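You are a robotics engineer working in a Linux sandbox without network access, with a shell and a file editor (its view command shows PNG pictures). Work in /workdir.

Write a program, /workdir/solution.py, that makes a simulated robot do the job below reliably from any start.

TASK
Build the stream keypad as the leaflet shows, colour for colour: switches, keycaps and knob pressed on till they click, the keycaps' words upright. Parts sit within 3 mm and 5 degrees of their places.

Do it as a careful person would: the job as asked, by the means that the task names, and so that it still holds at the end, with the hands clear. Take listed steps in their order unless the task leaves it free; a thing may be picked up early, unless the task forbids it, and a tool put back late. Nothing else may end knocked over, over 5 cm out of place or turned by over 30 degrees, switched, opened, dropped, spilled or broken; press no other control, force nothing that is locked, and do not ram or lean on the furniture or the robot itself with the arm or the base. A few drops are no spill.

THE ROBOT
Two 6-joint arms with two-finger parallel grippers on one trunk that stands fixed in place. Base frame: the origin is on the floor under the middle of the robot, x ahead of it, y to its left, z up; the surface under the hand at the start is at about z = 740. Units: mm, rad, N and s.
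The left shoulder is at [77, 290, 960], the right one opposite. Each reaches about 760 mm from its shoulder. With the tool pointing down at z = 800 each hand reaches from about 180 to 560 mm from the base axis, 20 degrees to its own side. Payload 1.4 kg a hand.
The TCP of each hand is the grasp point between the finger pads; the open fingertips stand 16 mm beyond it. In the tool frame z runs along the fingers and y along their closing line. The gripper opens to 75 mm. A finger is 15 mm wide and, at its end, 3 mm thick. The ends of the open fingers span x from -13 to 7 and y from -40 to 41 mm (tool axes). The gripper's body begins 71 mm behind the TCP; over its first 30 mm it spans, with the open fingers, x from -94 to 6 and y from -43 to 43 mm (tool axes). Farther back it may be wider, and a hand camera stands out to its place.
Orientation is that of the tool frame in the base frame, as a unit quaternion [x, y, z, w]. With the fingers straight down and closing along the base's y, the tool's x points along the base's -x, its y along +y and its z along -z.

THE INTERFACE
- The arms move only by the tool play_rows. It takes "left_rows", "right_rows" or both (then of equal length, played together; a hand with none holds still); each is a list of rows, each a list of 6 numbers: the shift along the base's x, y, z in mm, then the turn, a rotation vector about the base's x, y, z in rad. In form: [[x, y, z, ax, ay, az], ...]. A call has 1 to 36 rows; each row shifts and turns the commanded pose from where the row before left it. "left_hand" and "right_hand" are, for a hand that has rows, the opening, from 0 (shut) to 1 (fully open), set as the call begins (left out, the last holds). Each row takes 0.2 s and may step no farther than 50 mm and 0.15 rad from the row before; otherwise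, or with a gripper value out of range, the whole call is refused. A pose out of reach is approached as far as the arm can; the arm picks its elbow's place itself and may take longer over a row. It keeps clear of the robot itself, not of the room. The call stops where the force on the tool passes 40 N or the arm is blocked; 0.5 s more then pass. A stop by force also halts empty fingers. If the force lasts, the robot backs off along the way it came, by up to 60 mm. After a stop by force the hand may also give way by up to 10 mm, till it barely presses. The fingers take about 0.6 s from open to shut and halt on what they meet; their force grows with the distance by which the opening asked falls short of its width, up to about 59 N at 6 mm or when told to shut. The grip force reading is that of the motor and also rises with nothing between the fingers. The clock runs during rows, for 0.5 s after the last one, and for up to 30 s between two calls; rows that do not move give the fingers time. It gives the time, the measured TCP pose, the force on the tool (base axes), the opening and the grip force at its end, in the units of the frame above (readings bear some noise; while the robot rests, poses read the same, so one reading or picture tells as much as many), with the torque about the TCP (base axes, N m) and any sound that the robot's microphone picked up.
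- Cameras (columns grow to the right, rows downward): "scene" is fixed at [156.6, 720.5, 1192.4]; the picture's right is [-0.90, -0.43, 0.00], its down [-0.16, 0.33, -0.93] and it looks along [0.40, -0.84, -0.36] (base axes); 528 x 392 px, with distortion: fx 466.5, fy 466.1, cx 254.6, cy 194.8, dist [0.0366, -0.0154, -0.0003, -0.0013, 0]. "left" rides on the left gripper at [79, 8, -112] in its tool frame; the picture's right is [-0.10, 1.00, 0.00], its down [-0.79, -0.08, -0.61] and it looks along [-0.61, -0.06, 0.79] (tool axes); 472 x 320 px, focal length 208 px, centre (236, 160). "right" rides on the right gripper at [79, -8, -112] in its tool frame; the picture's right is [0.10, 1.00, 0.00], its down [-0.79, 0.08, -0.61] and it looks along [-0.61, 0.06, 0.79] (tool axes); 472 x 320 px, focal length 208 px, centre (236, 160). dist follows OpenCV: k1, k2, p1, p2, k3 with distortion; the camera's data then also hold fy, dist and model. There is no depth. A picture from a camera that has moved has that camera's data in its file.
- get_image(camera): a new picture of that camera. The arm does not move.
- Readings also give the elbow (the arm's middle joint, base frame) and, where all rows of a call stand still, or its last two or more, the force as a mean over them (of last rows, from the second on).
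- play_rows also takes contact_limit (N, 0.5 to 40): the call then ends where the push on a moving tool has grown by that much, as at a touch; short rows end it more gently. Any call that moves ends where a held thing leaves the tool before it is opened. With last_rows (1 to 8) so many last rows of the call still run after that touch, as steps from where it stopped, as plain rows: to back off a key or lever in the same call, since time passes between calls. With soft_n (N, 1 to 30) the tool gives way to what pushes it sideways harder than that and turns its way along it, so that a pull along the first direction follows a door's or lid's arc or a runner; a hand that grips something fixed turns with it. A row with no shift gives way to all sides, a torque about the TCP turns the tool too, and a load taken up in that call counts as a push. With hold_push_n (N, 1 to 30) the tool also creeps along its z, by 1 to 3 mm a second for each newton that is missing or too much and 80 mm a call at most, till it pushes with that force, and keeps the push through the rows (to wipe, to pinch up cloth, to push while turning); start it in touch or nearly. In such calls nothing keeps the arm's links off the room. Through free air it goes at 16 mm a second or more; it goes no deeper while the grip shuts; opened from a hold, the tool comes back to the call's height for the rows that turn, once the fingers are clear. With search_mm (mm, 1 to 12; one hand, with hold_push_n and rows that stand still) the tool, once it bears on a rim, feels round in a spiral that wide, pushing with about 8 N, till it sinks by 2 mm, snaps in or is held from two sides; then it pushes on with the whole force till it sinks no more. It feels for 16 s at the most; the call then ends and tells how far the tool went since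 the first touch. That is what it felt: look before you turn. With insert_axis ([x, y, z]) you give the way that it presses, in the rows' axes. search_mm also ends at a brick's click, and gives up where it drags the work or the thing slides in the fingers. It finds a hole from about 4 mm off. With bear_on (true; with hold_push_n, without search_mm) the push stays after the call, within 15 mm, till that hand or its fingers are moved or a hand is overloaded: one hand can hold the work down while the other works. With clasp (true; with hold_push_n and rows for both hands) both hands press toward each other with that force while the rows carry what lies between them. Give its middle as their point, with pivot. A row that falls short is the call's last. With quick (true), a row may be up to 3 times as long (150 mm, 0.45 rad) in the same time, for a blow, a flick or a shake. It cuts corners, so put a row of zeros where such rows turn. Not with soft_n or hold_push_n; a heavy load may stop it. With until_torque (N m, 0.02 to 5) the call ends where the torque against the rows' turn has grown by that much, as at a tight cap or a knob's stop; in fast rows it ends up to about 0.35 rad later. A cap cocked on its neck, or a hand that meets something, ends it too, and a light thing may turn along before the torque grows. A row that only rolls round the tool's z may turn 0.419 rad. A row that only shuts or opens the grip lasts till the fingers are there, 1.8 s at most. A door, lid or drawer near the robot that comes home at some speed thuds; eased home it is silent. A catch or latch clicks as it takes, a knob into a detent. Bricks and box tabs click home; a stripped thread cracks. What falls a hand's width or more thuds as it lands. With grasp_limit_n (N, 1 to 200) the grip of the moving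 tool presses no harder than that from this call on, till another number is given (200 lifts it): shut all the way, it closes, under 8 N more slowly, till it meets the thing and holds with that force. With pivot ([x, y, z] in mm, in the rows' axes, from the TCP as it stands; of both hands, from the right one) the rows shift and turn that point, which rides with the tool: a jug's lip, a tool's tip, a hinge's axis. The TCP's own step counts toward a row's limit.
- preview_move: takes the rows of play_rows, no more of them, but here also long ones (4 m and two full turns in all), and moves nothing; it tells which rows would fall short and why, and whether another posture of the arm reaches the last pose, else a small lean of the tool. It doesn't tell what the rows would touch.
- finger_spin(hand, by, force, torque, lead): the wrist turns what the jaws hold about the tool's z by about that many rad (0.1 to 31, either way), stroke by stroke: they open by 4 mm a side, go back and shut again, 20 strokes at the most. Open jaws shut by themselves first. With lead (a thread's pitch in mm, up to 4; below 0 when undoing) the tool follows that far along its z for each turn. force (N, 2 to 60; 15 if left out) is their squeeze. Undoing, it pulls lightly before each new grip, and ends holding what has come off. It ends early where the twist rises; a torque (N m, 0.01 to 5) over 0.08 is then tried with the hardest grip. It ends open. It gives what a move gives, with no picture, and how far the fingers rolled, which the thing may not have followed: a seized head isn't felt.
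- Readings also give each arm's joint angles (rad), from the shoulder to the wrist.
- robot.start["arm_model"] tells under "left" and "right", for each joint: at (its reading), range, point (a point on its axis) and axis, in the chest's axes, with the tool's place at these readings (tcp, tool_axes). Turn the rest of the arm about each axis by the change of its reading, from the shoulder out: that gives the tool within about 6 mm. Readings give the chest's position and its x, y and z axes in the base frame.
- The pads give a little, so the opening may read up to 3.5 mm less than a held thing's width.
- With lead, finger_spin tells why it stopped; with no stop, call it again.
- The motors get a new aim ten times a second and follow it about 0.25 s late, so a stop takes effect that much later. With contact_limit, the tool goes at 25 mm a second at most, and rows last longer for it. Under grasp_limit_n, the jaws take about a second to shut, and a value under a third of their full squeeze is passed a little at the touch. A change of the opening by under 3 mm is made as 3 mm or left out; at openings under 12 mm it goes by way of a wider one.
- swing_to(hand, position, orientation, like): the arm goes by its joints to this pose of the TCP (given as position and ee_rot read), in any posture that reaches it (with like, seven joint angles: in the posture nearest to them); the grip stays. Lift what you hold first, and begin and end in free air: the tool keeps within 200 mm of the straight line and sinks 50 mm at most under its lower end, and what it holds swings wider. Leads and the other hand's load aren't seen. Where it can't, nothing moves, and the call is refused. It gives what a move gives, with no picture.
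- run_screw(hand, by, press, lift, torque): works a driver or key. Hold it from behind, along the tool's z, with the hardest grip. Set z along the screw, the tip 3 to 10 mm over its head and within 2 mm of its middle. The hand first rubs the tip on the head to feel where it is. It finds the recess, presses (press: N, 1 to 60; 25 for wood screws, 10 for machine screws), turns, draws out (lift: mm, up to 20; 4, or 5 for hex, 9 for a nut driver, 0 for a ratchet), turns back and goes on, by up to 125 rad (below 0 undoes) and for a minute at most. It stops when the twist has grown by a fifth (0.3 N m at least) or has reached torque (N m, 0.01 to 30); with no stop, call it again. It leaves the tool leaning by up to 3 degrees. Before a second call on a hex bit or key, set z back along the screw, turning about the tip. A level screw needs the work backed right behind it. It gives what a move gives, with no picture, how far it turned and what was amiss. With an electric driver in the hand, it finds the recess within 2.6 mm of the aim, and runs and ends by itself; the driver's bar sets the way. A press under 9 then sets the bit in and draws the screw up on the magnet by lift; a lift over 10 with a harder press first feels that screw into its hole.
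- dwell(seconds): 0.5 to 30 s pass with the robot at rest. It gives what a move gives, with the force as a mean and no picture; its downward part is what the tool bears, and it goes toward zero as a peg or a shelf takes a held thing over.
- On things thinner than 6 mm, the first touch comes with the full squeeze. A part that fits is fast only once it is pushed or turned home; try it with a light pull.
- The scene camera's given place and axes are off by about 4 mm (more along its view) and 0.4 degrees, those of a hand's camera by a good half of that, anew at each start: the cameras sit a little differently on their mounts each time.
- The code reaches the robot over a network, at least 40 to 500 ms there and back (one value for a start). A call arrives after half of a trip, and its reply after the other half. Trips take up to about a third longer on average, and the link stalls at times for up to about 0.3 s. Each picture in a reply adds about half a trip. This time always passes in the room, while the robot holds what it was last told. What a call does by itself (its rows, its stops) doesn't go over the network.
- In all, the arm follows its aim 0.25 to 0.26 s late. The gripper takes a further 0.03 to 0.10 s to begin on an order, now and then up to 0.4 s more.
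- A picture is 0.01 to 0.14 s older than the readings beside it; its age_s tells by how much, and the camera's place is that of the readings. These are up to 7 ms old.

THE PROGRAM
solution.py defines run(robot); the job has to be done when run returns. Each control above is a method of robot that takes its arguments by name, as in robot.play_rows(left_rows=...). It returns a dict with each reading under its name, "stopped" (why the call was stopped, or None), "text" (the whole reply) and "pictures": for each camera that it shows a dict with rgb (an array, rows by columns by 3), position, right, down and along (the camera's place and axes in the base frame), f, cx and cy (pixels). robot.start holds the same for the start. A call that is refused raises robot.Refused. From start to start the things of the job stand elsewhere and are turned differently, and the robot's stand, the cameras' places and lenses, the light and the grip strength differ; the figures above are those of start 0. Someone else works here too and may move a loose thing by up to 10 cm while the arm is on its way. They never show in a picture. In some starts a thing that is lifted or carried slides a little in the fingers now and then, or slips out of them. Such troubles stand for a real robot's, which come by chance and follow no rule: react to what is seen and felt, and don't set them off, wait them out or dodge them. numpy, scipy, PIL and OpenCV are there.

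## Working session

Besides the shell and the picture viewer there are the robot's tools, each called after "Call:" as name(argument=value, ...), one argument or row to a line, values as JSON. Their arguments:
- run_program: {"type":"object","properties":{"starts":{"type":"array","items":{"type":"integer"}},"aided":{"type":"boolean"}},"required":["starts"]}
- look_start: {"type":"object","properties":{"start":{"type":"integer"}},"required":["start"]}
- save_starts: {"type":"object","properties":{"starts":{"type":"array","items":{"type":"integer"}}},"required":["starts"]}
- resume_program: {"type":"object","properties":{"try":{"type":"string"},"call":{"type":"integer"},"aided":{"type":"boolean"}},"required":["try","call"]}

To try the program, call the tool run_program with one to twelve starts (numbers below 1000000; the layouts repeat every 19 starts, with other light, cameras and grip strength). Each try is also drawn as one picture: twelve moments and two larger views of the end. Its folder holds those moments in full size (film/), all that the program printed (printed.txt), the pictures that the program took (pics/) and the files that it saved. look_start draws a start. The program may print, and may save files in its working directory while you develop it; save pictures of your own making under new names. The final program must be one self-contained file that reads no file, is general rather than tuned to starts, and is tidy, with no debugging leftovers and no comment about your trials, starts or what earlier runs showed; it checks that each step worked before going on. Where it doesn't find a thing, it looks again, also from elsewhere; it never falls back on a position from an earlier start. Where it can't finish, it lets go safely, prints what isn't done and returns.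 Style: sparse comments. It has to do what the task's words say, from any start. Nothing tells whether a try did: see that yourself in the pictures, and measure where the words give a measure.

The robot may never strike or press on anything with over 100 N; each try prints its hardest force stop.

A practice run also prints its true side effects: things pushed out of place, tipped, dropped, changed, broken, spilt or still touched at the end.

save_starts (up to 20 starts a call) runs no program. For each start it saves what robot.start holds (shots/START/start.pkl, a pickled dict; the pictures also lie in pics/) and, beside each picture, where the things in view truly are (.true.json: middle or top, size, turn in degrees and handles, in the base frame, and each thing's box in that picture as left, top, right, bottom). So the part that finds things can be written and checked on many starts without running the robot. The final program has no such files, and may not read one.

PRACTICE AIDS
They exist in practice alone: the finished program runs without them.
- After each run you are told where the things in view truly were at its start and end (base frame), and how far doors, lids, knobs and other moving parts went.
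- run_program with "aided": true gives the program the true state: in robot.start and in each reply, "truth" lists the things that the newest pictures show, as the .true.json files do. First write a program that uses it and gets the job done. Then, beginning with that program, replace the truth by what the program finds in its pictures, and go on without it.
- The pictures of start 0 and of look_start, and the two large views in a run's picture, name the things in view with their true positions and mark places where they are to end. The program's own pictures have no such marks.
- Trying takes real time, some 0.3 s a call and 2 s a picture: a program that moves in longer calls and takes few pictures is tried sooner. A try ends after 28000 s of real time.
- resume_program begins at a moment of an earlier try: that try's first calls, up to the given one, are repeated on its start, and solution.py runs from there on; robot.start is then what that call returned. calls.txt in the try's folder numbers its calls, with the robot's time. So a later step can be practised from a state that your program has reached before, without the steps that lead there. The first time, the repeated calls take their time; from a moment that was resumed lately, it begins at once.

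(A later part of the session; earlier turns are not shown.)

Call:
run_program(
  starts=[55,63,65,66,71,72,58,60],
  aided=true,
)

```text
start 55: the program ran to its end; ended at 2357 s after 891 calls; force stops 0; side effects: none; picture: runs/054_start55/film.png
truly, at the start (base frame, mm): keypad case middle [577.0, -70.0, 766.0], turned -90.0 degrees; switch plate middle [667.0, -70.0, 759.0], turned -90.0 degrees; keypad switch middle [472.0, -309.0, 757.0], turned -130.0 degrees; stream keycap middle [399.0, -10.0, 745.0], turned 12.0 degrees; keypad switch middle [306.0, -26.0, 748.0], turned -52.0 degrees; stream keycap middle [568.0, -217.0, 754.0], turned -4.0 degrees; keypad switch middle [330.0, -65.0, 748.0], turned 153.0 degrees; stream keycap middle [375.0, -79.0, 745.0], turned 4.0 degrees; keypad switch middle [414.0, -260.0, 757.0], turned -51.0 degrees; stream keycap middle [516.0, -265.0, 754.0], turned 141.0 degrees; keypad switch middle [429.0, 155.0, 757.0], turned -154.0 degrees; stream keycap middle [451.0, 119.0, 754.0], turned -137.0 degrees; keypad switch middle [298.0, 27.0, 748.0], turned 149.0 degrees; stream keycap middle [308.0, -116.0, 745.0], turned 148.0 degrees; volume knob middle [380.0, -182.0, 748.0], turned 97.0 degrees; keypad work board middle [572.0, -70.0, 748.0], turned -90.0 degrees
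truly, at the end (base frame, mm): keypad case middle [474.0, -34.0, 766.0], turned -88.0 degrees; switch plate middle [473.0, -17.0, 771.0], turned -88.0 degrees; keypad switch middle [471.0, 43.0, 777.0], turned -88.0 degrees; stream keycap middle [471.0, 43.0, 787.0], turned -88.0 degrees; keypad switch middle [472.0, 19.0, 777.0], turned 2.0 degrees; stream keycap middle [472.0, 19.0, 787.0], turned -88.0 degrees; keypad switch middle [473.0, -5.0, 777.0], turned 92.0 degrees; stream keycap middle [375.0, -79.0, 745.0], turned 4.0 degrees; keypad switch middle [473.0, -29.0, 777.0], turned 1.0 degrees; stream keycap middle [473.0, -29.0, 787.0], turned -89.0 degrees; keypad switch middle [474.0, -53.0, 777.0], turned -178.0 degrees; stream keycap middle [474.0, -53.0, 787.0], turned -88.0 degrees; keypad switch middle [475.0, -77.0, 777.0], turned 92.0 degrees; stream keycap middle [475.0, -77.0, 787.0], turned -88.0 degrees; volume knob middle [476.0, -122.0, 780.0], turned 78.0 degrees; teal t-shirt middle [602.0, 370.0, 751.0], its own corners (two of the hem, then the upper outer ends) [[445.0, 324.0, 749.0], [445.0, 416.0, 750.0], [547.0, 470.0, 750.0], [547.0, 269.0, 750.0]], the middle of its top edge [419.0, 370.0, 742.0], 28% lying open
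Trying again: the fingers missed the blue switch
Trying again: the fingers missed the blue switch
Trying again: the fingers missed the blue switch
Trying again: the fingers missed the blue switch
Trying again: the fingers missed the blue switch
Trying again: the fingers missed the blue switch
Trying again: the fingers missed the blue switch
Trying again: the fingers missed the blue switch
Trying again: the fingers missed the blue switch
Trying again: the fingers missed the blue switch
Trying again: the fingers missed the blue switch
Trying again: the fingers missed the blue switch
Trying again: the fingers missed the blue switch

start 63: the program ran to its end; ended at 1704 s after 766 calls; force stops 0; side effects: none; picture: runs/054_start63/film.png
truly, at the start (base frame, mm): keypad case middle [627.0, -70.0, 766.0], turned -90.0 degrees; switch plate middle [717.0, -70.0, 759.0], turned -90.0 degrees; keypad switch middle [492.0, -316.0, 757.0], turned -30.0 degrees; stream keycap middle [540.0, 164.0, 754.0], turned -49.0 degrees; keypad switch middle [517.0, 111.0, 757.0], turned -19.0 degrees; stream keycap middle [601.0, -280.0, 754.0], turned -57.0 degrees; keypad switch middle [507.0, 19.0, 757.0], turned -126.0 degrees; stream keycap middle [480.0, 163.0, 754.0], turned -2.0 degrees; keypad switch middle [467.0, -257.0, 757.0], turned 156.0 degrees; stream keycap middle [369.0, -217.0, 745.0], turned -97.0 degrees; keypad switch middle [449.0, 90.0, 748.0], turned -9.0 degrees; stream keycap middle [400.0, -76.0, 745.0], turned -2.0 degrees; keypad switch middle [429.0, 49.0, 748.0], turned -131.0 degrees; stream keycap middle [406.0, -26.0, 745.0], turned 17.0 degrees; volume knob middle [543.0, -297.0, 757.0], turned -95.0 degrees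; teal t-shirt middle [652.0, 370.0, 751.0], its own corners (two of the hem, then the upper outer ends) [[495.0, 324.0, 749.0], [495.0, 416.0, 750.0], [597.0, 470.0, 750.0], [597.0, 269.0, 750.0]], the middle of its top edge [469.0, 370.0, 742.0], 28% lying open
truly, at the end (base frame, mm): keypad case middle [524.0, -2.0, 766.0], turned -86.0 degrees; switch plate middle [523.0, 14.0, 771.0], turned -86.0 degrees; keypad switch middle [518.0, 74.0, 777.0], turned -85.0 degrees; stream keycap middle [518.0, 74.0, 787.0], turned -85.0 degrees; keypad switch middle [520.0, 50.0, 777.0], turned 4.0 degrees; stream keycap middle [520.0, 50.0, 787.0], turned -85.0 degrees; keypad switch middle [522.0, 26.0, 777.0], turned -86.0 degrees; stream keycap middle [522.0, 26.0, 787.0], turned -86.0 degrees; keypad switch middle [524.0, 3.0, 777.0], turned 94.0 degrees; stream keycap middle [524.0, 3.0, 787.0], turned -86.0 degrees; keypad switch middle [525.0, -21.0, 777.0], turned 4.0 degrees; stream keycap middle [525.0, -21.0, 787.0], turned -85.0 degrees; keypad switch middle [527.0, -45.0, 777.0], turned -176.0 degrees; stream keycap middle [527.0, -45.0, 787.0], turned -86.0 degrees; volume knob middle [531.0, -90.0, 780.0], turned -79.0 degrees; teal t-shirt middle [652.0, 370.0, 751.0], its own corners (two of the hem, then the upper outer ends) [[495.0, 324.0, 749.0], [495.0, 416.0, 750.0], [597.0, 470.0, 750.0], [597.0, 269.0, 750.0]], the middle of its top edge [469.0, 370.0, 742.0], 28% lying open

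start 65: the program ran to its end; ended at 1313 s after 655 calls; force stops 0; side effects: none; picture: runs/054_start65/film.png
truly, at the start (base frame, mm): keypad case middle [577.0, 80.0, 766.0], turned -90.0 degrees; switch plate middle [667.0, 80.0, 759.0], turned -90.0 degrees; keypad switch middle [366.0, -28.0, 748.0], turned -5.0 degrees; stream keycap middle [379.0, 314.0, 745.0], turned -25.0 degrees; keypad switch middle [311.0, 145.0, 748.0], turned 63.0 degrees; stream keycap middle [456.0, -143.0, 754.0], turned -47.0 degrees; keypad switch middle [444.0, 314.0, 757.0], turned -24.0 degrees; stream keycap middle [424.0, 275.0, 754.0], turned -94.0 degrees; keypad switch middle [370.0, 8.0, 748.0], turned 91.0 degrees; stream keycap middle [473.0, -100.0, 754.0], turned 128.0 degrees; keypad switch middle [386.0, 172.0, 748.0], turned 103.0 degrees; stream keycap middle [380.0, 224.0, 745.0], turned 108.0 degrees; keypad switch middle [494.0, 297.0, 757.0], turned 91.0 degrees; stream keycap middle [381.0, 61.0, 745.0], turned -93.0 degrees; volume knob middle [517.0, -143.0, 757.0], turned 134.0 degrees; keypad work board middle [572.0, 80.0, 748.0], turned -90.0 degrees
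truly, at the end (base frame, mm): keypad case middle [473.0, 45.0, 766.0], turned -90.0 degrees; switch plate middle [473.0, 62.0, 771.0], turned -90.0 degrees; keypad switch middle [473.0, 122.0, 777.0], turned 1.0 degrees; stream keycap middle [473.0, 122.0, 787.0], turned -89.0 degrees; keypad switch middle [473.0, 98.0, 777.0], turned 90.0 degrees; stream keycap middle [473.0, 98.0, 787.0], turned -91.0 degrees; keypad switch middle [473.0, 74.0, 777.0], turned 0.0 degrees; stream keycap middle [473.0, 74.0, 787.0], turned -91.0 degrees; stream keycap middle [473.0, 50.0, 787.0], turned -89.0 degrees; keypad switch middle [473.0, 26.0, 777.0], turned 90.0 degrees; stream keycap middle [473.0, 26.0, 787.0], turned -90.0 degrees; keypad switch middle [474.0, 2.0, 777.0], turned 91.0 degrees; stream keycap middle [474.0, 2.0, 787.0], turned -89.0 degrees; volume knob middle [474.0, -43.0, 780.0], turned 155.0 degrees; teal t-shirt middle [602.0, 520.0, 751.0], its own corners (two of the hem, then the upper outer ends) [[445.0, 474.0, 749.0], [445.0, 566.0, 750.0], [547.0, 620.0, 750.0], [547.0, 419.0, 750.0]], the middle of its top edge [419.0, 520.0, 742.0], 28% lying open

start 66: the program ran to its end; ended at 1603 s after 697 calls; force stops 0; side effects: none; picture: runs/054_start66/film.png
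truly, at the start (base frame, mm): keypad case middle [527.0, -20.0, 766.0], turned -90.0 degrees; switch plate middle [617.0, -20.0, 759.0], turned -90.0 degrees; keypad switch middle [298.0, -121.0, 748.0], turned -124.0 degrees; stream keycap middle [254.0, 47.0, 745.0], turned 107.0 degrees; keypad switch middle [380.0, 75.0, 757.0], turned 12.0 degrees; stream keycap middle [482.0, -247.0, 754.0], turned -8.0 degrees; keypad switch middle [439.0, -48.0, 757.0], turned -83.0 degrees; stream keycap middle [325.0, 174.0, 745.0], turned -173.0 degrees; keypad switch middle [289.0, -193.0, 748.0], turned 47.0 degrees; stream keycap middle [524.0, -280.0, 754.0], turned -4.0 degrees; keypad switch middle [397.0, 210.0, 757.0], turned -32.0 degrees; stream keycap middle [295.0, -9.0, 745.0], turned -11.0 degrees; keypad switch middle [318.0, 91.0, 748.0], turned -27.0 degrees; stream keycap middle [422.0, 161.0, 754.0], turned 127.0 degrees; volume knob middle [515.0, -188.0, 757.0], turned -19.0 degrees; keypad work board middle [522.0, -20.0, 748.0], turned -90.0 degrees
truly, at the end (base frame, mm): keypad case middle [429.0, -2.0, 766.0], turned -88.0 degrees; switch plate middle [428.0, 15.0, 771.0], turned -89.0 degrees; keypad switch middle [427.0, 75.0, 777.0], turned 1.0 degrees; stream keycap middle [427.0, 75.0, 787.0], turned -89.0 degrees; stream keycap middle [427.0, 51.0, 787.0], turned -89.0 degrees; stream keycap middle [428.0, 27.0, 787.0], turned -88.0 degrees; stream keycap middle [428.0, 3.0, 787.0], turned -89.0 degrees; stream keycap middle [429.0, -21.0, 787.0], turned -89.0 degrees; keypad switch middle [430.0, -45.0, 777.0], turned -88.0 degrees; stream keycap middle [430.0, -45.0, 787.0], turned -88.0 degrees; volume knob middle [431.0,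 -90.0, 780.0], turned 10.0 degrees; teal t-shirt middle [552.0, 420.0, 751.0], its own corners (two of the hem, then the upper outer ends) [[395.0, 374.0, 749.0], [395.0, 466.0, 750.0], [497.0, 520.0, 750.0], [497.0, 319.0, 750.0]], the middle of its top edge [369.0, 420.0, 742.0], 28% lying open
Trying again: the yellow switch is no longer where it was

start 71: the program ran to its end; ended at 2182 s after 1011 calls; force stops 2, the hardest at 40 N; side effects: none; picture: runs/054_start71/film.png
truly, at the start (base frame, mm): keypad case middle [627.0, 30.0, 766.0], turned -90.0 degrees; switch plate middle [717.0, 30.0, 759.0], turned -90.0 degrees; keypad switch middle [410.0, -195.0, 748.0], turned -171.0 degrees; stream keycap middle [377.0, 147.0, 745.0], turned -172.0 degrees; keypad switch middle [539.0, 230.0, 757.0], turned 120.0 degrees; stream keycap middle [619.0, -130.0, 754.0], turned -166.0 degrees; keypad switch middle [572.0, 224.0, 757.0], turned -118.0 degrees; stream keycap middle [367.0, 87.0, 745.0], turned -159.0 degrees; keypad switch middle [474.0, -210.0, 757.0], turned -134.0 degrees; stream keycap middle [545.0, -234.0, 754.0], turned 146.0 degrees; keypad switch middle [395.0, -12.0, 748.0], turned 154.0 degrees; stream keycap middle [409.0, 89.0, 745.0], turned 99.0 degrees; keypad switch middle [336.0, 162.0, 748.0], turned -34.0 degrees; stream keycap middle [357.0, 11.0, 745.0], turned 30.0 degrees; volume knob middle [482.0, -160.0, 757.0], turned -59.0 degrees; keypad work board middle [622.0, 30.0, 748.0], turned -90.0 degrees
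truly, at the end (base frame, mm): keypad case middle [522.0, -39.0, 766.0], turned -92.0 degrees; switch plate middle [523.0, -22.0, 771.0], turned -92.0 degrees; keypad switch middle [525.0, 38.0, 777.0], turned 88.0 degrees; stream keycap middle [525.0, 38.0, 787.0], turned -94.0 degrees; keypad switch middle [524.0, 14.0, 777.0], turned 88.0 degrees; stream keycap middle [524.0, 14.0, 787.0], turned -93.0 degrees; keypad switch middle [523.0, -10.0, 777.0], turned -93.0 degrees; stream keycap middle [523.0, -10.0, 787.0], turned -92.0 degrees; keypad switch middle [523.0, -34.0, 777.0], turned 178.0 degrees; stream keycap middle [523.0, -34.0, 787.0], turned -92.0 degrees; keypad switch middle [522.0, -58.0, 777.0], turned 88.0 degrees; stream keycap middle [522.0, -58.0, 787.0], turned -92.0 degrees; keypad switch middle [521.0, -82.0, 777.0], turned -91.0 degrees; stream keycap middle [521.0, -82.0, 787.0], turned -92.0 degrees; volume knob middle [519.0, -127.0, 780.0], turned -45.0 degrees
Trying again: something slipped out of the left hand
Trying again: something slipped out of the left hand
Trying again: the fingers missed the red switch
Trying again: the fingers missed the green switch
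Trying again: something slipped out of the right hand
Trying again: the fingers missed the green switch
Trying again: the fingers missed the green switch

start 72: the program ran to its end; ended at 1406 s after 654 calls; force stops 0; side effects: none; picture: runs/054_start72/film.png
truly, at the start (base frame, mm): keypad case middle [577.0, 130.0, 766.0], turned -90.0 degrees; switch plate middle [667.0, 130.0, 759.0], turned -90.0 degrees; keypad switch middle [373.0, 24.0, 748.0], turned 98.0 degrees; stream keycap middle [360.0, 207.0, 745.0], turned -50.0 degrees; keypad switch middle [346.0, 165.0, 748.0], turned 49.0 degrees; stream keycap middle [499.0, -133.0, 754.0], turned 124.0 degrees; keypad switch middle [489.0, 102.0, 757.0], turned -83.0 degrees; stream keycap middle [345.0, 308.0, 745.0], turned -149.0 degrees; keypad switch middle [398.0, -88.0, 748.0], turned 83.0 degrees; stream keycap middle [442.0, -106.0, 754.0], turned -84.0 degrees; keypad switch middle [437.0, 364.0, 757.0], turned -110.0 degrees; stream keycap middle [361.0, 101.0, 745.0], turned -108.0 degrees; keypad switch middle [297.0, 140.0, 748.0], turned -132.0 degrees; stream keycap middle [424.0, 325.0, 754.0], turned -17.0 degrees; volume knob middle [556.0, -103.0, 757.0], turned -150.0 degrees; keypad work board middle [572.0, 130.0, 748.0], turned -90.0 degrees
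truly, at the end (base frame, mm): keypad case middle [473.0, 39.0, 766.0], turned -92.0 degrees; switch plate middle [474.0, 56.0, 771.0], turned -92.0 degrees; keypad switch middle [476.0, 116.0, 777.0], turned 179.0 degrees; stream keycap middle [476.0, 116.0, 787.0], turned -91.0 degrees; keypad switch middle [475.0, 92.0, 777.0], turned 88.0 degrees; stream keycap middle [475.0, 92.0, 787.0], turned -92.0 degrees; keypad switch middle [474.0, 68.0, 777.0], turned -91.0 degrees; stream keycap middle [474.0, 68.0, 787.0], turned -91.0 degrees; keypad switch middle [474.0, 44.0, 777.0], turned 88.0 degrees; stream keycap middle [474.0, 44.0, 787.0], turned -92.0 degrees; keypad switch middle [473.0, 20.0, 777.0], turned -92.0 degrees; stream keycap middle [473.0, 20.0, 787.0], turned -92.0 degrees; keypad switch middle [472.0, -4.0, 777.0], turned -3.0 degrees; stream keycap middle [472.0, -4.0, 787.0], turned -91.0 degrees; volume knob middle [471.0, -49.0, 780.0], turned -137.0 degrees; teal t-shirt middle [602.0, 570.0, 751.0], its own corners (two of the hem, then the upper outer ends) [[445.0, 524.0, 749.0], [445.0, 616.0, 750.0], [547.0, 670.0, 750.0], [547.0, 469.0, 750.0]], the middle of its top edge [419.0, 570.0, 742.0], 28% lying open

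start 58: the program ran to its end; ended at 1672 s after 776 calls; force stops 0; side effects: none; picture: runs/054_start58/film.png
truly, at the start (base frame, mm): keypad case middle [627.0, 130.0, 766.0], turned -90.0 degrees; switch plate middle [717.0, 130.0, 759.0], turned -90.0 degrees; keypad switch middle [407.0, -125.0, 748.0], turned 157.0 degrees; stream keycap middle [448.0, 156.0, 745.0], turned 67.0 degrees; keypad switch middle [511.0, 223.0, 757.0], turned 87.0 degrees; stream keycap middle [490.0, -68.0, 754.0], turned 164.0 degrees; keypad switch middle [317.0, 199.0, 748.0], turned -114.0 degrees; stream keycap middle [394.0, 115.0, 745.0], turned -150.0 degrees; keypad switch middle [453.0, -101.0, 748.0], turned -5.0 degrees; stream keycap middle [648.0, -102.0, 754.0], turned 26.0 degrees; keypad switch middle [376.0, 246.0, 748.0], turned -74.0 degrees; stream keycap middle [452.0, 328.0, 745.0], turned 86.0 degrees; keypad switch middle [488.0, 328.0, 757.0], turned -126.0 degrees; stream keycap middle [426.0, 279.0, 745.0], turned 97.0 degrees; volume knob middle [396.0, 29.0, 748.0], turned -132.0 degrees; keypad work board middle [622.0, 130.0, 748.0], turned -90.0 degrees
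truly, at the end (base frame, mm): keypad case middle [524.0, 43.0, 766.0], turned -92.0 degrees; switch plate middle [524.0, 60.0, 771.0], turned -92.0 degrees; keypad switch middle [526.0, 120.0, 777.0], turned 177.0 degrees; stream keycap middle [526.0, 120.0, 787.0], turned -91.0 degrees; stream keycap middle [526.0, 96.0, 787.0], turned -92.0 degrees; stream keycap middle [525.0, 72.0, 787.0], turned -93.0 degrees; stream keycap middle [524.0, 48.0, 787.0], turned -92.0 degrees; stream keycap middle [523.0, 24.0, 787.0], turned -91.0 degrees; stream keycap middle [522.0, 0.0, 787.0], turned -90.0 degrees; volume knob middle [520.0, -45.0, 780.0], turned -144.0 degrees

start 60: the program ran to its end; ended at 1592 s after 672 calls; force stops 0; side effects: none; picture: runs/054_start60/film.png
truly, at the start (base frame, mm): keypad case middle [577.0, 30.0, 766.0], turned -90.0 degrees; switch plate middle [667.0, 30.0, 759.0], turned -90.0 degrees; keypad switch middle [449.0, -189.0, 757.0], turned -40.0 degrees; stream keycap middle [338.0, 19.0, 745.0], turned -34.0 degrees; keypad switch middle [526.0, 215.0, 757.0], turned -27.0 degrees; stream keycap middle [335.0, -84.0, 745.0], turned 81.0 degrees; keypad switch middle [325.0, 204.0, 748.0], turned -95.0 degrees; stream keycap middle [376.0, 193.0, 745.0], turned 90.0 degrees; keypad switch middle [530.0, -225.0, 757.0], turned -14.0 degrees; stream keycap middle [375.0, -59.0, 745.0], turned -87.0 degrees; keypad switch middle [353.0, 143.0, 748.0], turned -120.0 degrees; stream keycap middle [377.0, 30.0, 745.0], turned -85.0 degrees; keypad switch middle [474.0, 216.0, 757.0], turned 165.0 degrees; stream keycap middle [366.0, 78.0, 745.0], turned -177.0 degrees; volume knob middle [313.0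, -38.0, 748.0], turned 165.0 degrees; keypad work board middle [572.0, 30.0, 748.0], turned -90.0 degrees
truly, at the end (base frame, mm): keypad case middle [479.0, -7.0, 766.0], turned -91.0 degrees; switch plate middle [479.0, 10.0, 771.0], turned -91.0 degrees; keypad switch middle [480.0, 70.0, 777.0], turned -2.0 degrees; stream keycap middle [480.0, 70.0, 787.0], turned -90.0 degrees; keypad switch middle [480.0, 46.0, 777.0], turned -1.0 degrees; stream keycap middle [480.0, 46.0, 787.0], turned -91.0 degrees; keypad switch middle [479.0, 22.0, 777.0], turned -92.0 degrees; stream keycap middle [479.0, 22.0, 787.0], turned -92.0 degrees; keypad switch middle [479.0, -2.0, 777.0], turned -91.0 degrees; stream keycap middle [479.0, -2.0, 787.0], turned -91.0 degrees; keypad switch middle [478.0, -26.0, 777.0], turned 178.0 degrees; stream keycap middle [478.0, -26.0, 787.0], turned -92.0 degrees; keypad switch middle [478.0, -50.0, 777.0], turned 179.0 degrees; stream keycap middle [478.0, -50.0, 787.0], turned -93.0 degrees; volume knob middle [477.0, -95.0, 780.0], turned 156.0 degrees; teal t-shirt middle [602.0, 470.0, 751.0], its own corners (two of the hem, then the upper outer ends) [[445.0, 424.0, 749.0], [445.0, 516.0, 750.0], [547.0, 570.0, 750.0], [547.0, 369.0, 750.0]], the middle of its top edge [419.0, 470.0, 742.0], 28% lying open
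```

```bash
cd /workdir; for d in runs/054_*; do echo $d $(grep -c MOUNTED $d/out.txt) $(grep -c "NO CLICK" $d/out.txt) $(grep -c SHORT $d/out.txt); done; grep -n "TROUBLE\|STOP\|SHORT\|MOUNTED\|NO CLICK" runs/054_start55/out.txt | cut -c1-130 | head -40; grep -n "TROUBLE\|STOP\|SHORT\|MOUNTED\|NO CLICK" runs/054_start71/out.txt | cut -c1-170 | head -40
```

```text
runs/054_start55 11 1 0
runs/054_start58 13 0 0
runs/054_start60 13 0 0
runs/054_start63 13 0 0
runs/054_start65 13 0 0
runs/054_start66 13 0 0
runs/054_start71 13 0 0
runs/054_start72 13 0 0
92:138 MOUNTED red switch ['snap'] TRUE du 0 dv 1 h 0 yaw 0 tilt 0
123:176 MOUNTED yellow switch ['snap'] TRUE du 0 dv 1 h 0 yaw 90 tilt 0
157:221 STOP right stopped in row 6 (right hand): the arm was blocked (hand on something outside); the commanded pose is now the m
165:235 STOP right stopped in row 6 (right hand): the arm was blocked (hand on something outside); the commanded pose is now the m
173:249 STOP right stopped in row 6 (right hand): the arm was blocked (hand on something outside); the commanded pose is now the m
175:251 NO CLICK blue switch [] TRUE du 0 dv 0 h 0 yaw -180 tilt 0
195:272 TROUBLE the fingers missed the blue switch ['    arm, direct = self.take(part, True)', '    raise Trouble("the fingers mis
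212:289 TROUBLE the fingers missed the blue switch ['    arm, direct = self.take(part, True)', '    raise Trouble("the fingers mis
227:305 TROUBLE the fingers missed the blue switch ['    arm, direct = self.take(part, True)', '    raise Trouble("the fingers mis
241:320 TROUBLE the fingers missed the blue switch ['    arm, direct = self.take(part, True)', '    raise Trouble("the fingers mis
255:335 TROUBLE the fingers missed the blue switch ['    arm, direct = self.take(part, True)', '    raise Trouble("the fingers mis
278:356 TROUBLE the fingers missed the blue switch ['    arm, direct = self.take(part, True)', '    raise Trouble("the fingers mis
292:371 TROUBLE the fingers missed the blue switch ['    arm, direct = self.take(part, True)', '    raise Trouble("the fingers mis
310:389 TROUBLE the fingers missed the blue switch ['    arm, direct = self.take(part, True)', '    raise Trouble("the fingers mis
327:407 TROUBLE the fingers missed the blue switch ['    arm, direct = self.take(part, True)', '    raise Trouble("the fingers mis
344:425 TROUBLE the fingers missed the blue switch ['    arm, direct = self.take(part, True)', '    raise Trouble("the fingers mis
358:440 TROUBLE the fingers missed the blue switch ['    arm, direct = self.take(part, True)', '    raise Trouble("the fingers mis
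378:459 TROUBLE the fingers missed the blue switch ['    arm, direct = self.take(part, True)', '    raise Trouble("the fingers mis
396:478 TROUBLE the fingers missed the blue switch ['    arm, direct = self.take(part, True)', '    raise Trouble("the fingers mis
430:519 MOUNTED green switch ['snap'] TRUE du 1 dv 0 h 0 yaw 89 tilt 0
470:577 MOUNTED purple switch ['snap', 'pop', 'snap'] TRUE du 1 dv 0 h 0 yaw -90 tilt 0
508:623 MOUNTED orange switch ['snap'] TRUE du 1 dv 0 h 0 yaw -180 tilt 0
563:680 MOUNTED white keycap ['snap'] TRUE du 0 dv 1 h 12 yaw 0 tilt 0
598:721 MOUNTED green keycap ['snap'] TRUE du 0 dv -0 h 12 yaw 0 tilt 0
652:779 MOUNTED red keycap ['snap'] TRUE du 0 dv -1 h 12 yaw -1 tilt 0
679:811 MOUNTED blue keycap ['snap'] TRUE du 0 dv -1 h 12 yaw 0 tilt 0
711:855 MOUNTED yellow keycap ['snap'] TRUE du 1 dv -1 h 12 yaw 0 tilt 0
742:889 MOUNTED teal knob ['snap'] TRUE du 0 dv -1 h 2 yaw 166 tilt 0
154:208 STOP left stopped in row 3 (left hand): the force on the tool passed its limit at 40 N (the readings are from after the stop); the commanded pose is now the measu
155:208 TROUBLE something slipped out of the left hand ['    return all(self.answer(self.robot.play_rows(**{self.name + "_rows": rows[i:i + 36]}, **options))', '    raise
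194:254 TROUBLE something slipped out of the left hand ['    return all(self.answer(self.robot.play_rows(**{self.name + "_rows": rows[i:i + 36]}, **options))', '    raise
217:283 TROUBLE the fingers missed the red switch ['    arm, direct = self.take(part, True)', '    raise Trouble("the fingers missed the %s" % part)']
284:390 MOUNTED red switch ['snap'] TRUE du 0 dv 0 h 0 yaw -180 tilt 0
317:424 MOUNTED yellow switch ['snap'] TRUE du 0 dv 0 h 0 yaw -180 tilt 0
349:460 MOUNTED blue switch ['snap'] TRUE du 0 dv -0 h 0 yaw -1 tilt 0
371:477 TROUBLE the fingers missed the green switch ['    arm, direct = self.take(part, True)', '    raise Trouble("the fingers missed the %s" % part)']
398:508 TROUBLE something slipped out of the right hand ['    return all(self.answer(self.robot.play_rows(**{self.name + "_rows": rows[i:i + 36]}, **options))', '    rais
423:531 STOP right stopped in row 1 (right hand): the force on the tool passed its limit at 40 N (the readings are from after the stop); the commanded pose is now the mea
425:531 TROUBLE the fingers missed the green switch ['    arm, direct = self.take(part, True)', '    raise Trouble("the fingers missed the %s" % part)']
444:549 TROUBLE the fingers missed the green switch ['    arm, direct = self.take(part, True)', '    raise Trouble("the fingers missed the %s" % part)']
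520:662 MOUNTED green switch ['snap'] TRUE du 1 dv -0 h 0 yaw -90 tilt 0
547:692 MOUNTED purple switch ['snap'] TRUE du 1 dv -0 h 0 yaw -180 tilt 0
581:730 MOUNTED orange switch ['snap'] TRUE du 1 dv 1 h 0 yaw 1 tilt 0
610:763 MOUNTED white keycap ['snap'] TRUE du 0 dv 0 h 12 yaw -2 tilt 0
642:799 MOUNTED green keycap ['snap'] TRUE du 0 dv 0 h 12 yaw -1 tilt 0
670:831 MOUNTED orange keycap ['snap'] TRUE du 0 dv -0 h 12 yaw 0 tilt 0
722:888 MOUNTED red keycap ['snap'] TRUE du 1 dv -0 h 12 yaw 0 tilt 0
772:945 MOUNTED blue keycap ['snap'] TRUE du 0 dv 1 h 12 yaw 0 tilt 0
802:977 MOUNTED yellow keycap ['snap'] TRUE du 1 dv 1 h 12 yaw 0 tilt 0
833:1009 MOUNTED teal knob ['snap'] TRUE du 0 dv 0 h 2 yaw 47 tilt 0
```

```bash
cd /workdir && ls && wc -l src/*.py && awk '$1>=170&&$1<=290' runs/054_start55/out.txt | cut -c1-220
```

```text
__pycache__
build.sh
caps.pkl
ck_near.pkl
ck_plate.pkl
data.py
e1.py
e2.py
ed.py
fake.py
lay.py
lg.py
lib.py
lib2.py
m1.py
m2.py
mk.sh
mont.py
old
order.txt
ov.py
par.sh
pics
pics.py
rep.py
replay.py
runs
shots
solution.py
solution_051.py
src
src_047
src_048
src_051
start0
t10.py
t11.py
t12.py
t13.py
t14.py
t15.py
t16.py
t17.py
t18.py
t19.py
t20.py
t21.py
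t22.py
t23.py
t24.py
t25.py
t26.py
t27.py
t28.py
t29.py
t3.py
t30.py
t31.py
t4.py
t5.py
t6.py
t7.py
t8.py
t9.py
tops.pkl
v
x1.py
x2.py
x3.py
   301 src/arm.py
   298 src/bench.py
    26 src/cam.py
   100 src/dev.py
   130 src/edges.py
   152 src/flat.py
   394 src/job.py
    87 src/kin.py
   189 src/plan.py
   211 src/scout.py
    45 src/scout0.py
   240 src/solid.py
    59 src/word.py
  2232 total
170   press 7 True [-0.1  0.3 10.7] 13.3 []
171   press 13 True [-0.4  0.1 16.5] 13.3 []
172   press 19 True [-2.8  2.1 21.5] 13.3 ['snap']
173   pressed [ 1.9 -1.6  0.5] TRUE du 0 dv 1 h 0 yaw 90 tilt 1
176 MOUNTED yellow switch ['snap'] TRUE du 0 dv 1 h 0 yaw 90 tilt 0
176 CKPT yellowswitch 176 cpu 38
179   seen blue switch right [330.5 -69.5 740. ] areas [227.] gains [855.] margin 72  | ERR [0.6 0.2 0.4] dyaw -0 tilt 0/0
181   seen blue switch right [330.9 -69.7 740. ] areas [226. 234.] gains [843. 855.] margin 71  | ERR [ 1.2 -0.   0.4] dyaw -1 tilt 0/0
181 plan blue switch cost 0.4 right direct opening 25.3 hold [ 3.9  0.  22.3] tool z [ 0.1  0.3 -1. ] yaw 61
183   track [-0.3 -0.2  0. ] -0.6 area 188 gain 721  [(127, 116), (126, 119)] | ERR [ 0.9 -0.2  0.4] dyaw -1 tilt 0/0
183     sighted [ 0.1  0.1 -0. ]
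185   track [-0.3 -0.1  0. ] 0.1 area 161 gain 596  [(81, 67), (105, 100)] | ERR [ 0.8 -0.3  0.3] dyaw -1 tilt 0/0
185     sighted [0.1 0.1 0. ]
185   hover 24 [2.7 0.7 2. ] [-0.1  0.9  1.9]
187   track [-0.2  0.1  0. ] -0.5 area 160 gain 616  [(62, 53), (98, 96)] | ERR [ 0.7 -0.1  0.4] dyaw -2 tilt 0/0
187     sighted [ 0.1 -0.  -0. ]
187   hover 18 [ 0.4 -0.4  0.3] [-0.5  1.1  1.3]
188   at part [0.5 1.5 0.8] [0.6 0.3 1.4]
189   gripped 13.3 [-0.4  0.6  3.9]
190   track [0.6 0.6 0. ] 0.1 area 68 gain 583  [(25, 24), (86, 84)] | ERR [ 1.4 -0.6  0.3] dyaw 0 tilt 0/1
190     sighted [-0.  -0.1  0. ]
190   hold [ 5.1 -0.1 22.6] planned [ 3.9  0.  22.3] turn [ 0.1  0.2 -0.3] {'board': (25, 24), 'case': (86, 84)}
190   lost blue [331.1 -69.3 740. ]
195   hover 12 [-1.5 -0.7 -3. ] [-0.4 -0.5  1.7]
197   hover 6 [ 0.1 -0.1 -0.1] [-1.3 -0.8  1.7]
198   landed [ 1.  -1.7  4.5] [-0.3  0.5  5. ]
200   touch [-0.2 -0.3] [-0.1 -1.   0.3] [ 0.3  1.  10.9] 13.3 {'board': (230, 181), 'case': (169, 159)} TRUE du 0 dv 0 h 0 yaw -180 tilt 0 []
201   press 7 True [4.8 2.7 4.1] 13.3 []
202   press 13 True [2.7 1.  7.8] 13.3 []
203   press 19 True [ 1.1  0.4 12.9] 13.3 []
204   pressed [-1.8  0.2 -0.7] TRUE du 0 dv 0 h 0 yaw 179 tilt 0
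211   hover 12 [-2.  -1.3 -2.2] [-1.6 -1.   0.8]
213   hover 7 [1.8 1.8 2.4] [0.2 0.2 1.4]
215   hover 7 [ 0.1 -0.8  0.5] [-0.8  0.4  0.9]
217   press 8 True [-0.4  0.4 11. ] 6.5 []
218   press 14 True [ 2.2  1.9 17.9] 6.5 []
219   press 20 True [-0.8  0.  22.1] 6.5 []
220   press 25 True [-1.7 -0.6 26.5] 6.5 []
221 STOP right stopped in row 6 (right hand): the arm was blocked (hand on something outside); the commanded pose is now the measured one [ 0.2  0.9 29.3]
221   press 29 False [ 0.2  0.9 29.3] 6.5 []
227   hover 12 [ 0.5 -0.2  0.6] [0.7 1.1 1.7]
229   hover 7 [-0.3  0.2  0.2] [-0.3  0.8  1.9]
231   press 8 True [-2.  -0.8  9.2] 6.5 []
232   press 14 True [ 1.3  1.3 17.2] 6.5 []
233   press 20 True [-1.6 -0.6 22. ] 6.5 []
234   press 25 True [-0.2  0.2 26.4] 6.5 []
235 STOP right stopped in row 6 (right hand): the arm was blocked (hand on something outside); the commanded pose is now the measured one [-1.6 -0.2 29.5]
235   press 29 False [-1.6 -0.2 29.5] 6.5 []
241   hover 12 [0.4 0.6 0.9] [-2.1 -0.7  1.6]
243   hover 7 [0.7 0.4 0.8] [-0.2  0.1  1.8]
245   press 8 True [-1.3 -0.5  9.5] 6.5 []
246   press 14 True [-1.3 -0.5 16.4] 6.5 []
247   press 20 True [-1.9 -1.1 21.9] 6.5 []
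248   press 25 True [-1.8 -1.4 26.5] 6.5 []
249 STOP right stopped in row 6 (right hand): the arm was blocked (hand on something outside); the commanded pose is now the measured one [-2.5 -2.2 28.6]
249   press 29 False [-2.5 -2.2 28.6] 6.5 []
251 NO CLICK blue switch [] TRUE du 0 dv 0 h 0 yaw -180 tilt 0
254   seen blue keycap left [455.6 111.5 749. ] areas [353.] gains [1007.] margin 208 [ 2.  -0.   0.8  0. ] | ERR [0.1 0.  0.5] dyaw 0 tilt 0/0
256   seen blue keycap left [456.  111.7 749. ] areas [356. 375.] gains [1016.  971.] margin 194 [3.7 0.  1.5 0. ] | ERR [0.3 0.3 0.5] dyaw 1 tilt 0/0
256   noted teal [ 380. -171.    0.] 0.61
256   search blue [470. -12.   0.]
259   noted blue [470. -15.   0.] 0.58
261   seen blue switch right [471.6 -14.9 774.1] areas [165.] gains [931.] margin 71  | ERR [-2.2 -1.6  5.5] dyaw 0 tilt 0/0
263   seen blue switch right [474.5 -16.  774.1] areas [166. 219.] gains [ 939. 1027.] margin 79  | ERR [ 0.6 -3.1  5.5] dyaw -0 tilt 0/0
263 plan blue switch cost 0.4 right direct opening 25.3 hold [ 3.9  0.  22.3] tool z [ 0.3  0.  -1. ] yaw 1
265   track [-0.1  3.2  0. ] -0.4 area 38 gain 641  [(308, 287), (183, 137)] | ERR [0.5 0.1 5.5] dyaw -0 tilt 0/0
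265     sighted [0. 0. 0.]
267   track [-3.  0.  0.] 1.9 area 30 gain 630  [(272, 252), (178, 132)] | ERR [-2.5  0.2  5.5] dyaw 1 tilt 0/0
267     sighted [ 1.3  0.  -0. ]
267   hover 24 [ 2.  -0.7  0.2] [-0.4  0.   1.6]
269   track [-0.7 -0.2  0. ] 0.2 area 27 gain 572  [(264, 249), (173, 130)] | ERR [-1.9 -0.   5.5] dyaw 2 tilt 0/0
269     sighted [0.4 0.1 0. ]
269   hover 18 [-0.5 -0.8 -0.1] [-1.5 -0.1  1.4]
270   at part [-1.6  0.1 -2.6] [-2.2 -1.1  1.2]
271   at part [1.6 0.2 1.3] [0.  0.3 2. ]
272   gripped 2.7 [-1.3 -0.1  2.7]
272 TROUBLE the fingers missed the blue switch ['    arm, direct = self.take(part, True)', '    raise Trouble("the fingers missed the %s" % part)']
277   seen blue switch right [472.  -14.5 774.1] areas [164.] gains [941.] margin 34  | ERR [-2.  -1.5  5.5] dyaw 0 tilt 0/0
279   seen blue switch right [474.5 -15.7 774.1] areas [166. 228.] gains [ 955. 1077.] margin 79  | ERR [ 0.5 -2.9  5.5] dyaw 0 tilt 0/0
279 plan blue switch cost 0.5 right direct opening 25.3 hold [ 3.9  0.  22.3] tool z [ 0.3  0.  -1. ] yaw 1
281   track [-0.1  3.1  0. ] 0.3 area 33 gain 662  [(309, 293), (183, 138)] | ERR [0.5 0.2 5.5] dyaw 0 tilt 0/0
281     sighted [0. 0. 0.]
283   track [-0.4 -0.   0. ] 1.0 area 10 gain 563  [(276, 258), (179, 134)] | ERR [0.  0.2 5.5] dyaw 1 tilt 0/0
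283     sighted [ 0.2  0.  -0. ]
283   hover 24 [ 1.9 -0.3  1.9] [-0.3 -0.2  0.9]
285   track [-0.1  0.2  0. ] 0.6 area 8 gain 516  [(248, 240), (177, 141)] | ERR [0.2 0.4 5.5] dyaw 2 tilt 0/0
285     sighted [ 0.  -0.1  0. ]
285   hover 18 [ 0.3  0.9 -0.1] [-0.1  0.4  2.5]
287   track [ 0.1 -0.   0. ] -0.8 area 3 gain 526  [(257, 241), (175, 132)] | ERR [0.3 0.2 5.5] dyaw 1 tilt 0/0
287     sighted [-0.1  0.  -0. ]
287   hover 18 [-0.6  0.5  0.8] [-0.7  1.   2.6]
288   at part [-0.   0.2  0.9] [-0.3  0.   1.7]
289   gripped 2.7 [0.  0.7 3.6]
289 TROUBLE the fingers missed the blue switch ['    arm, direct = self.take(part, True)', '    raise Trouble("the fingers missed the %s" % part)']
```

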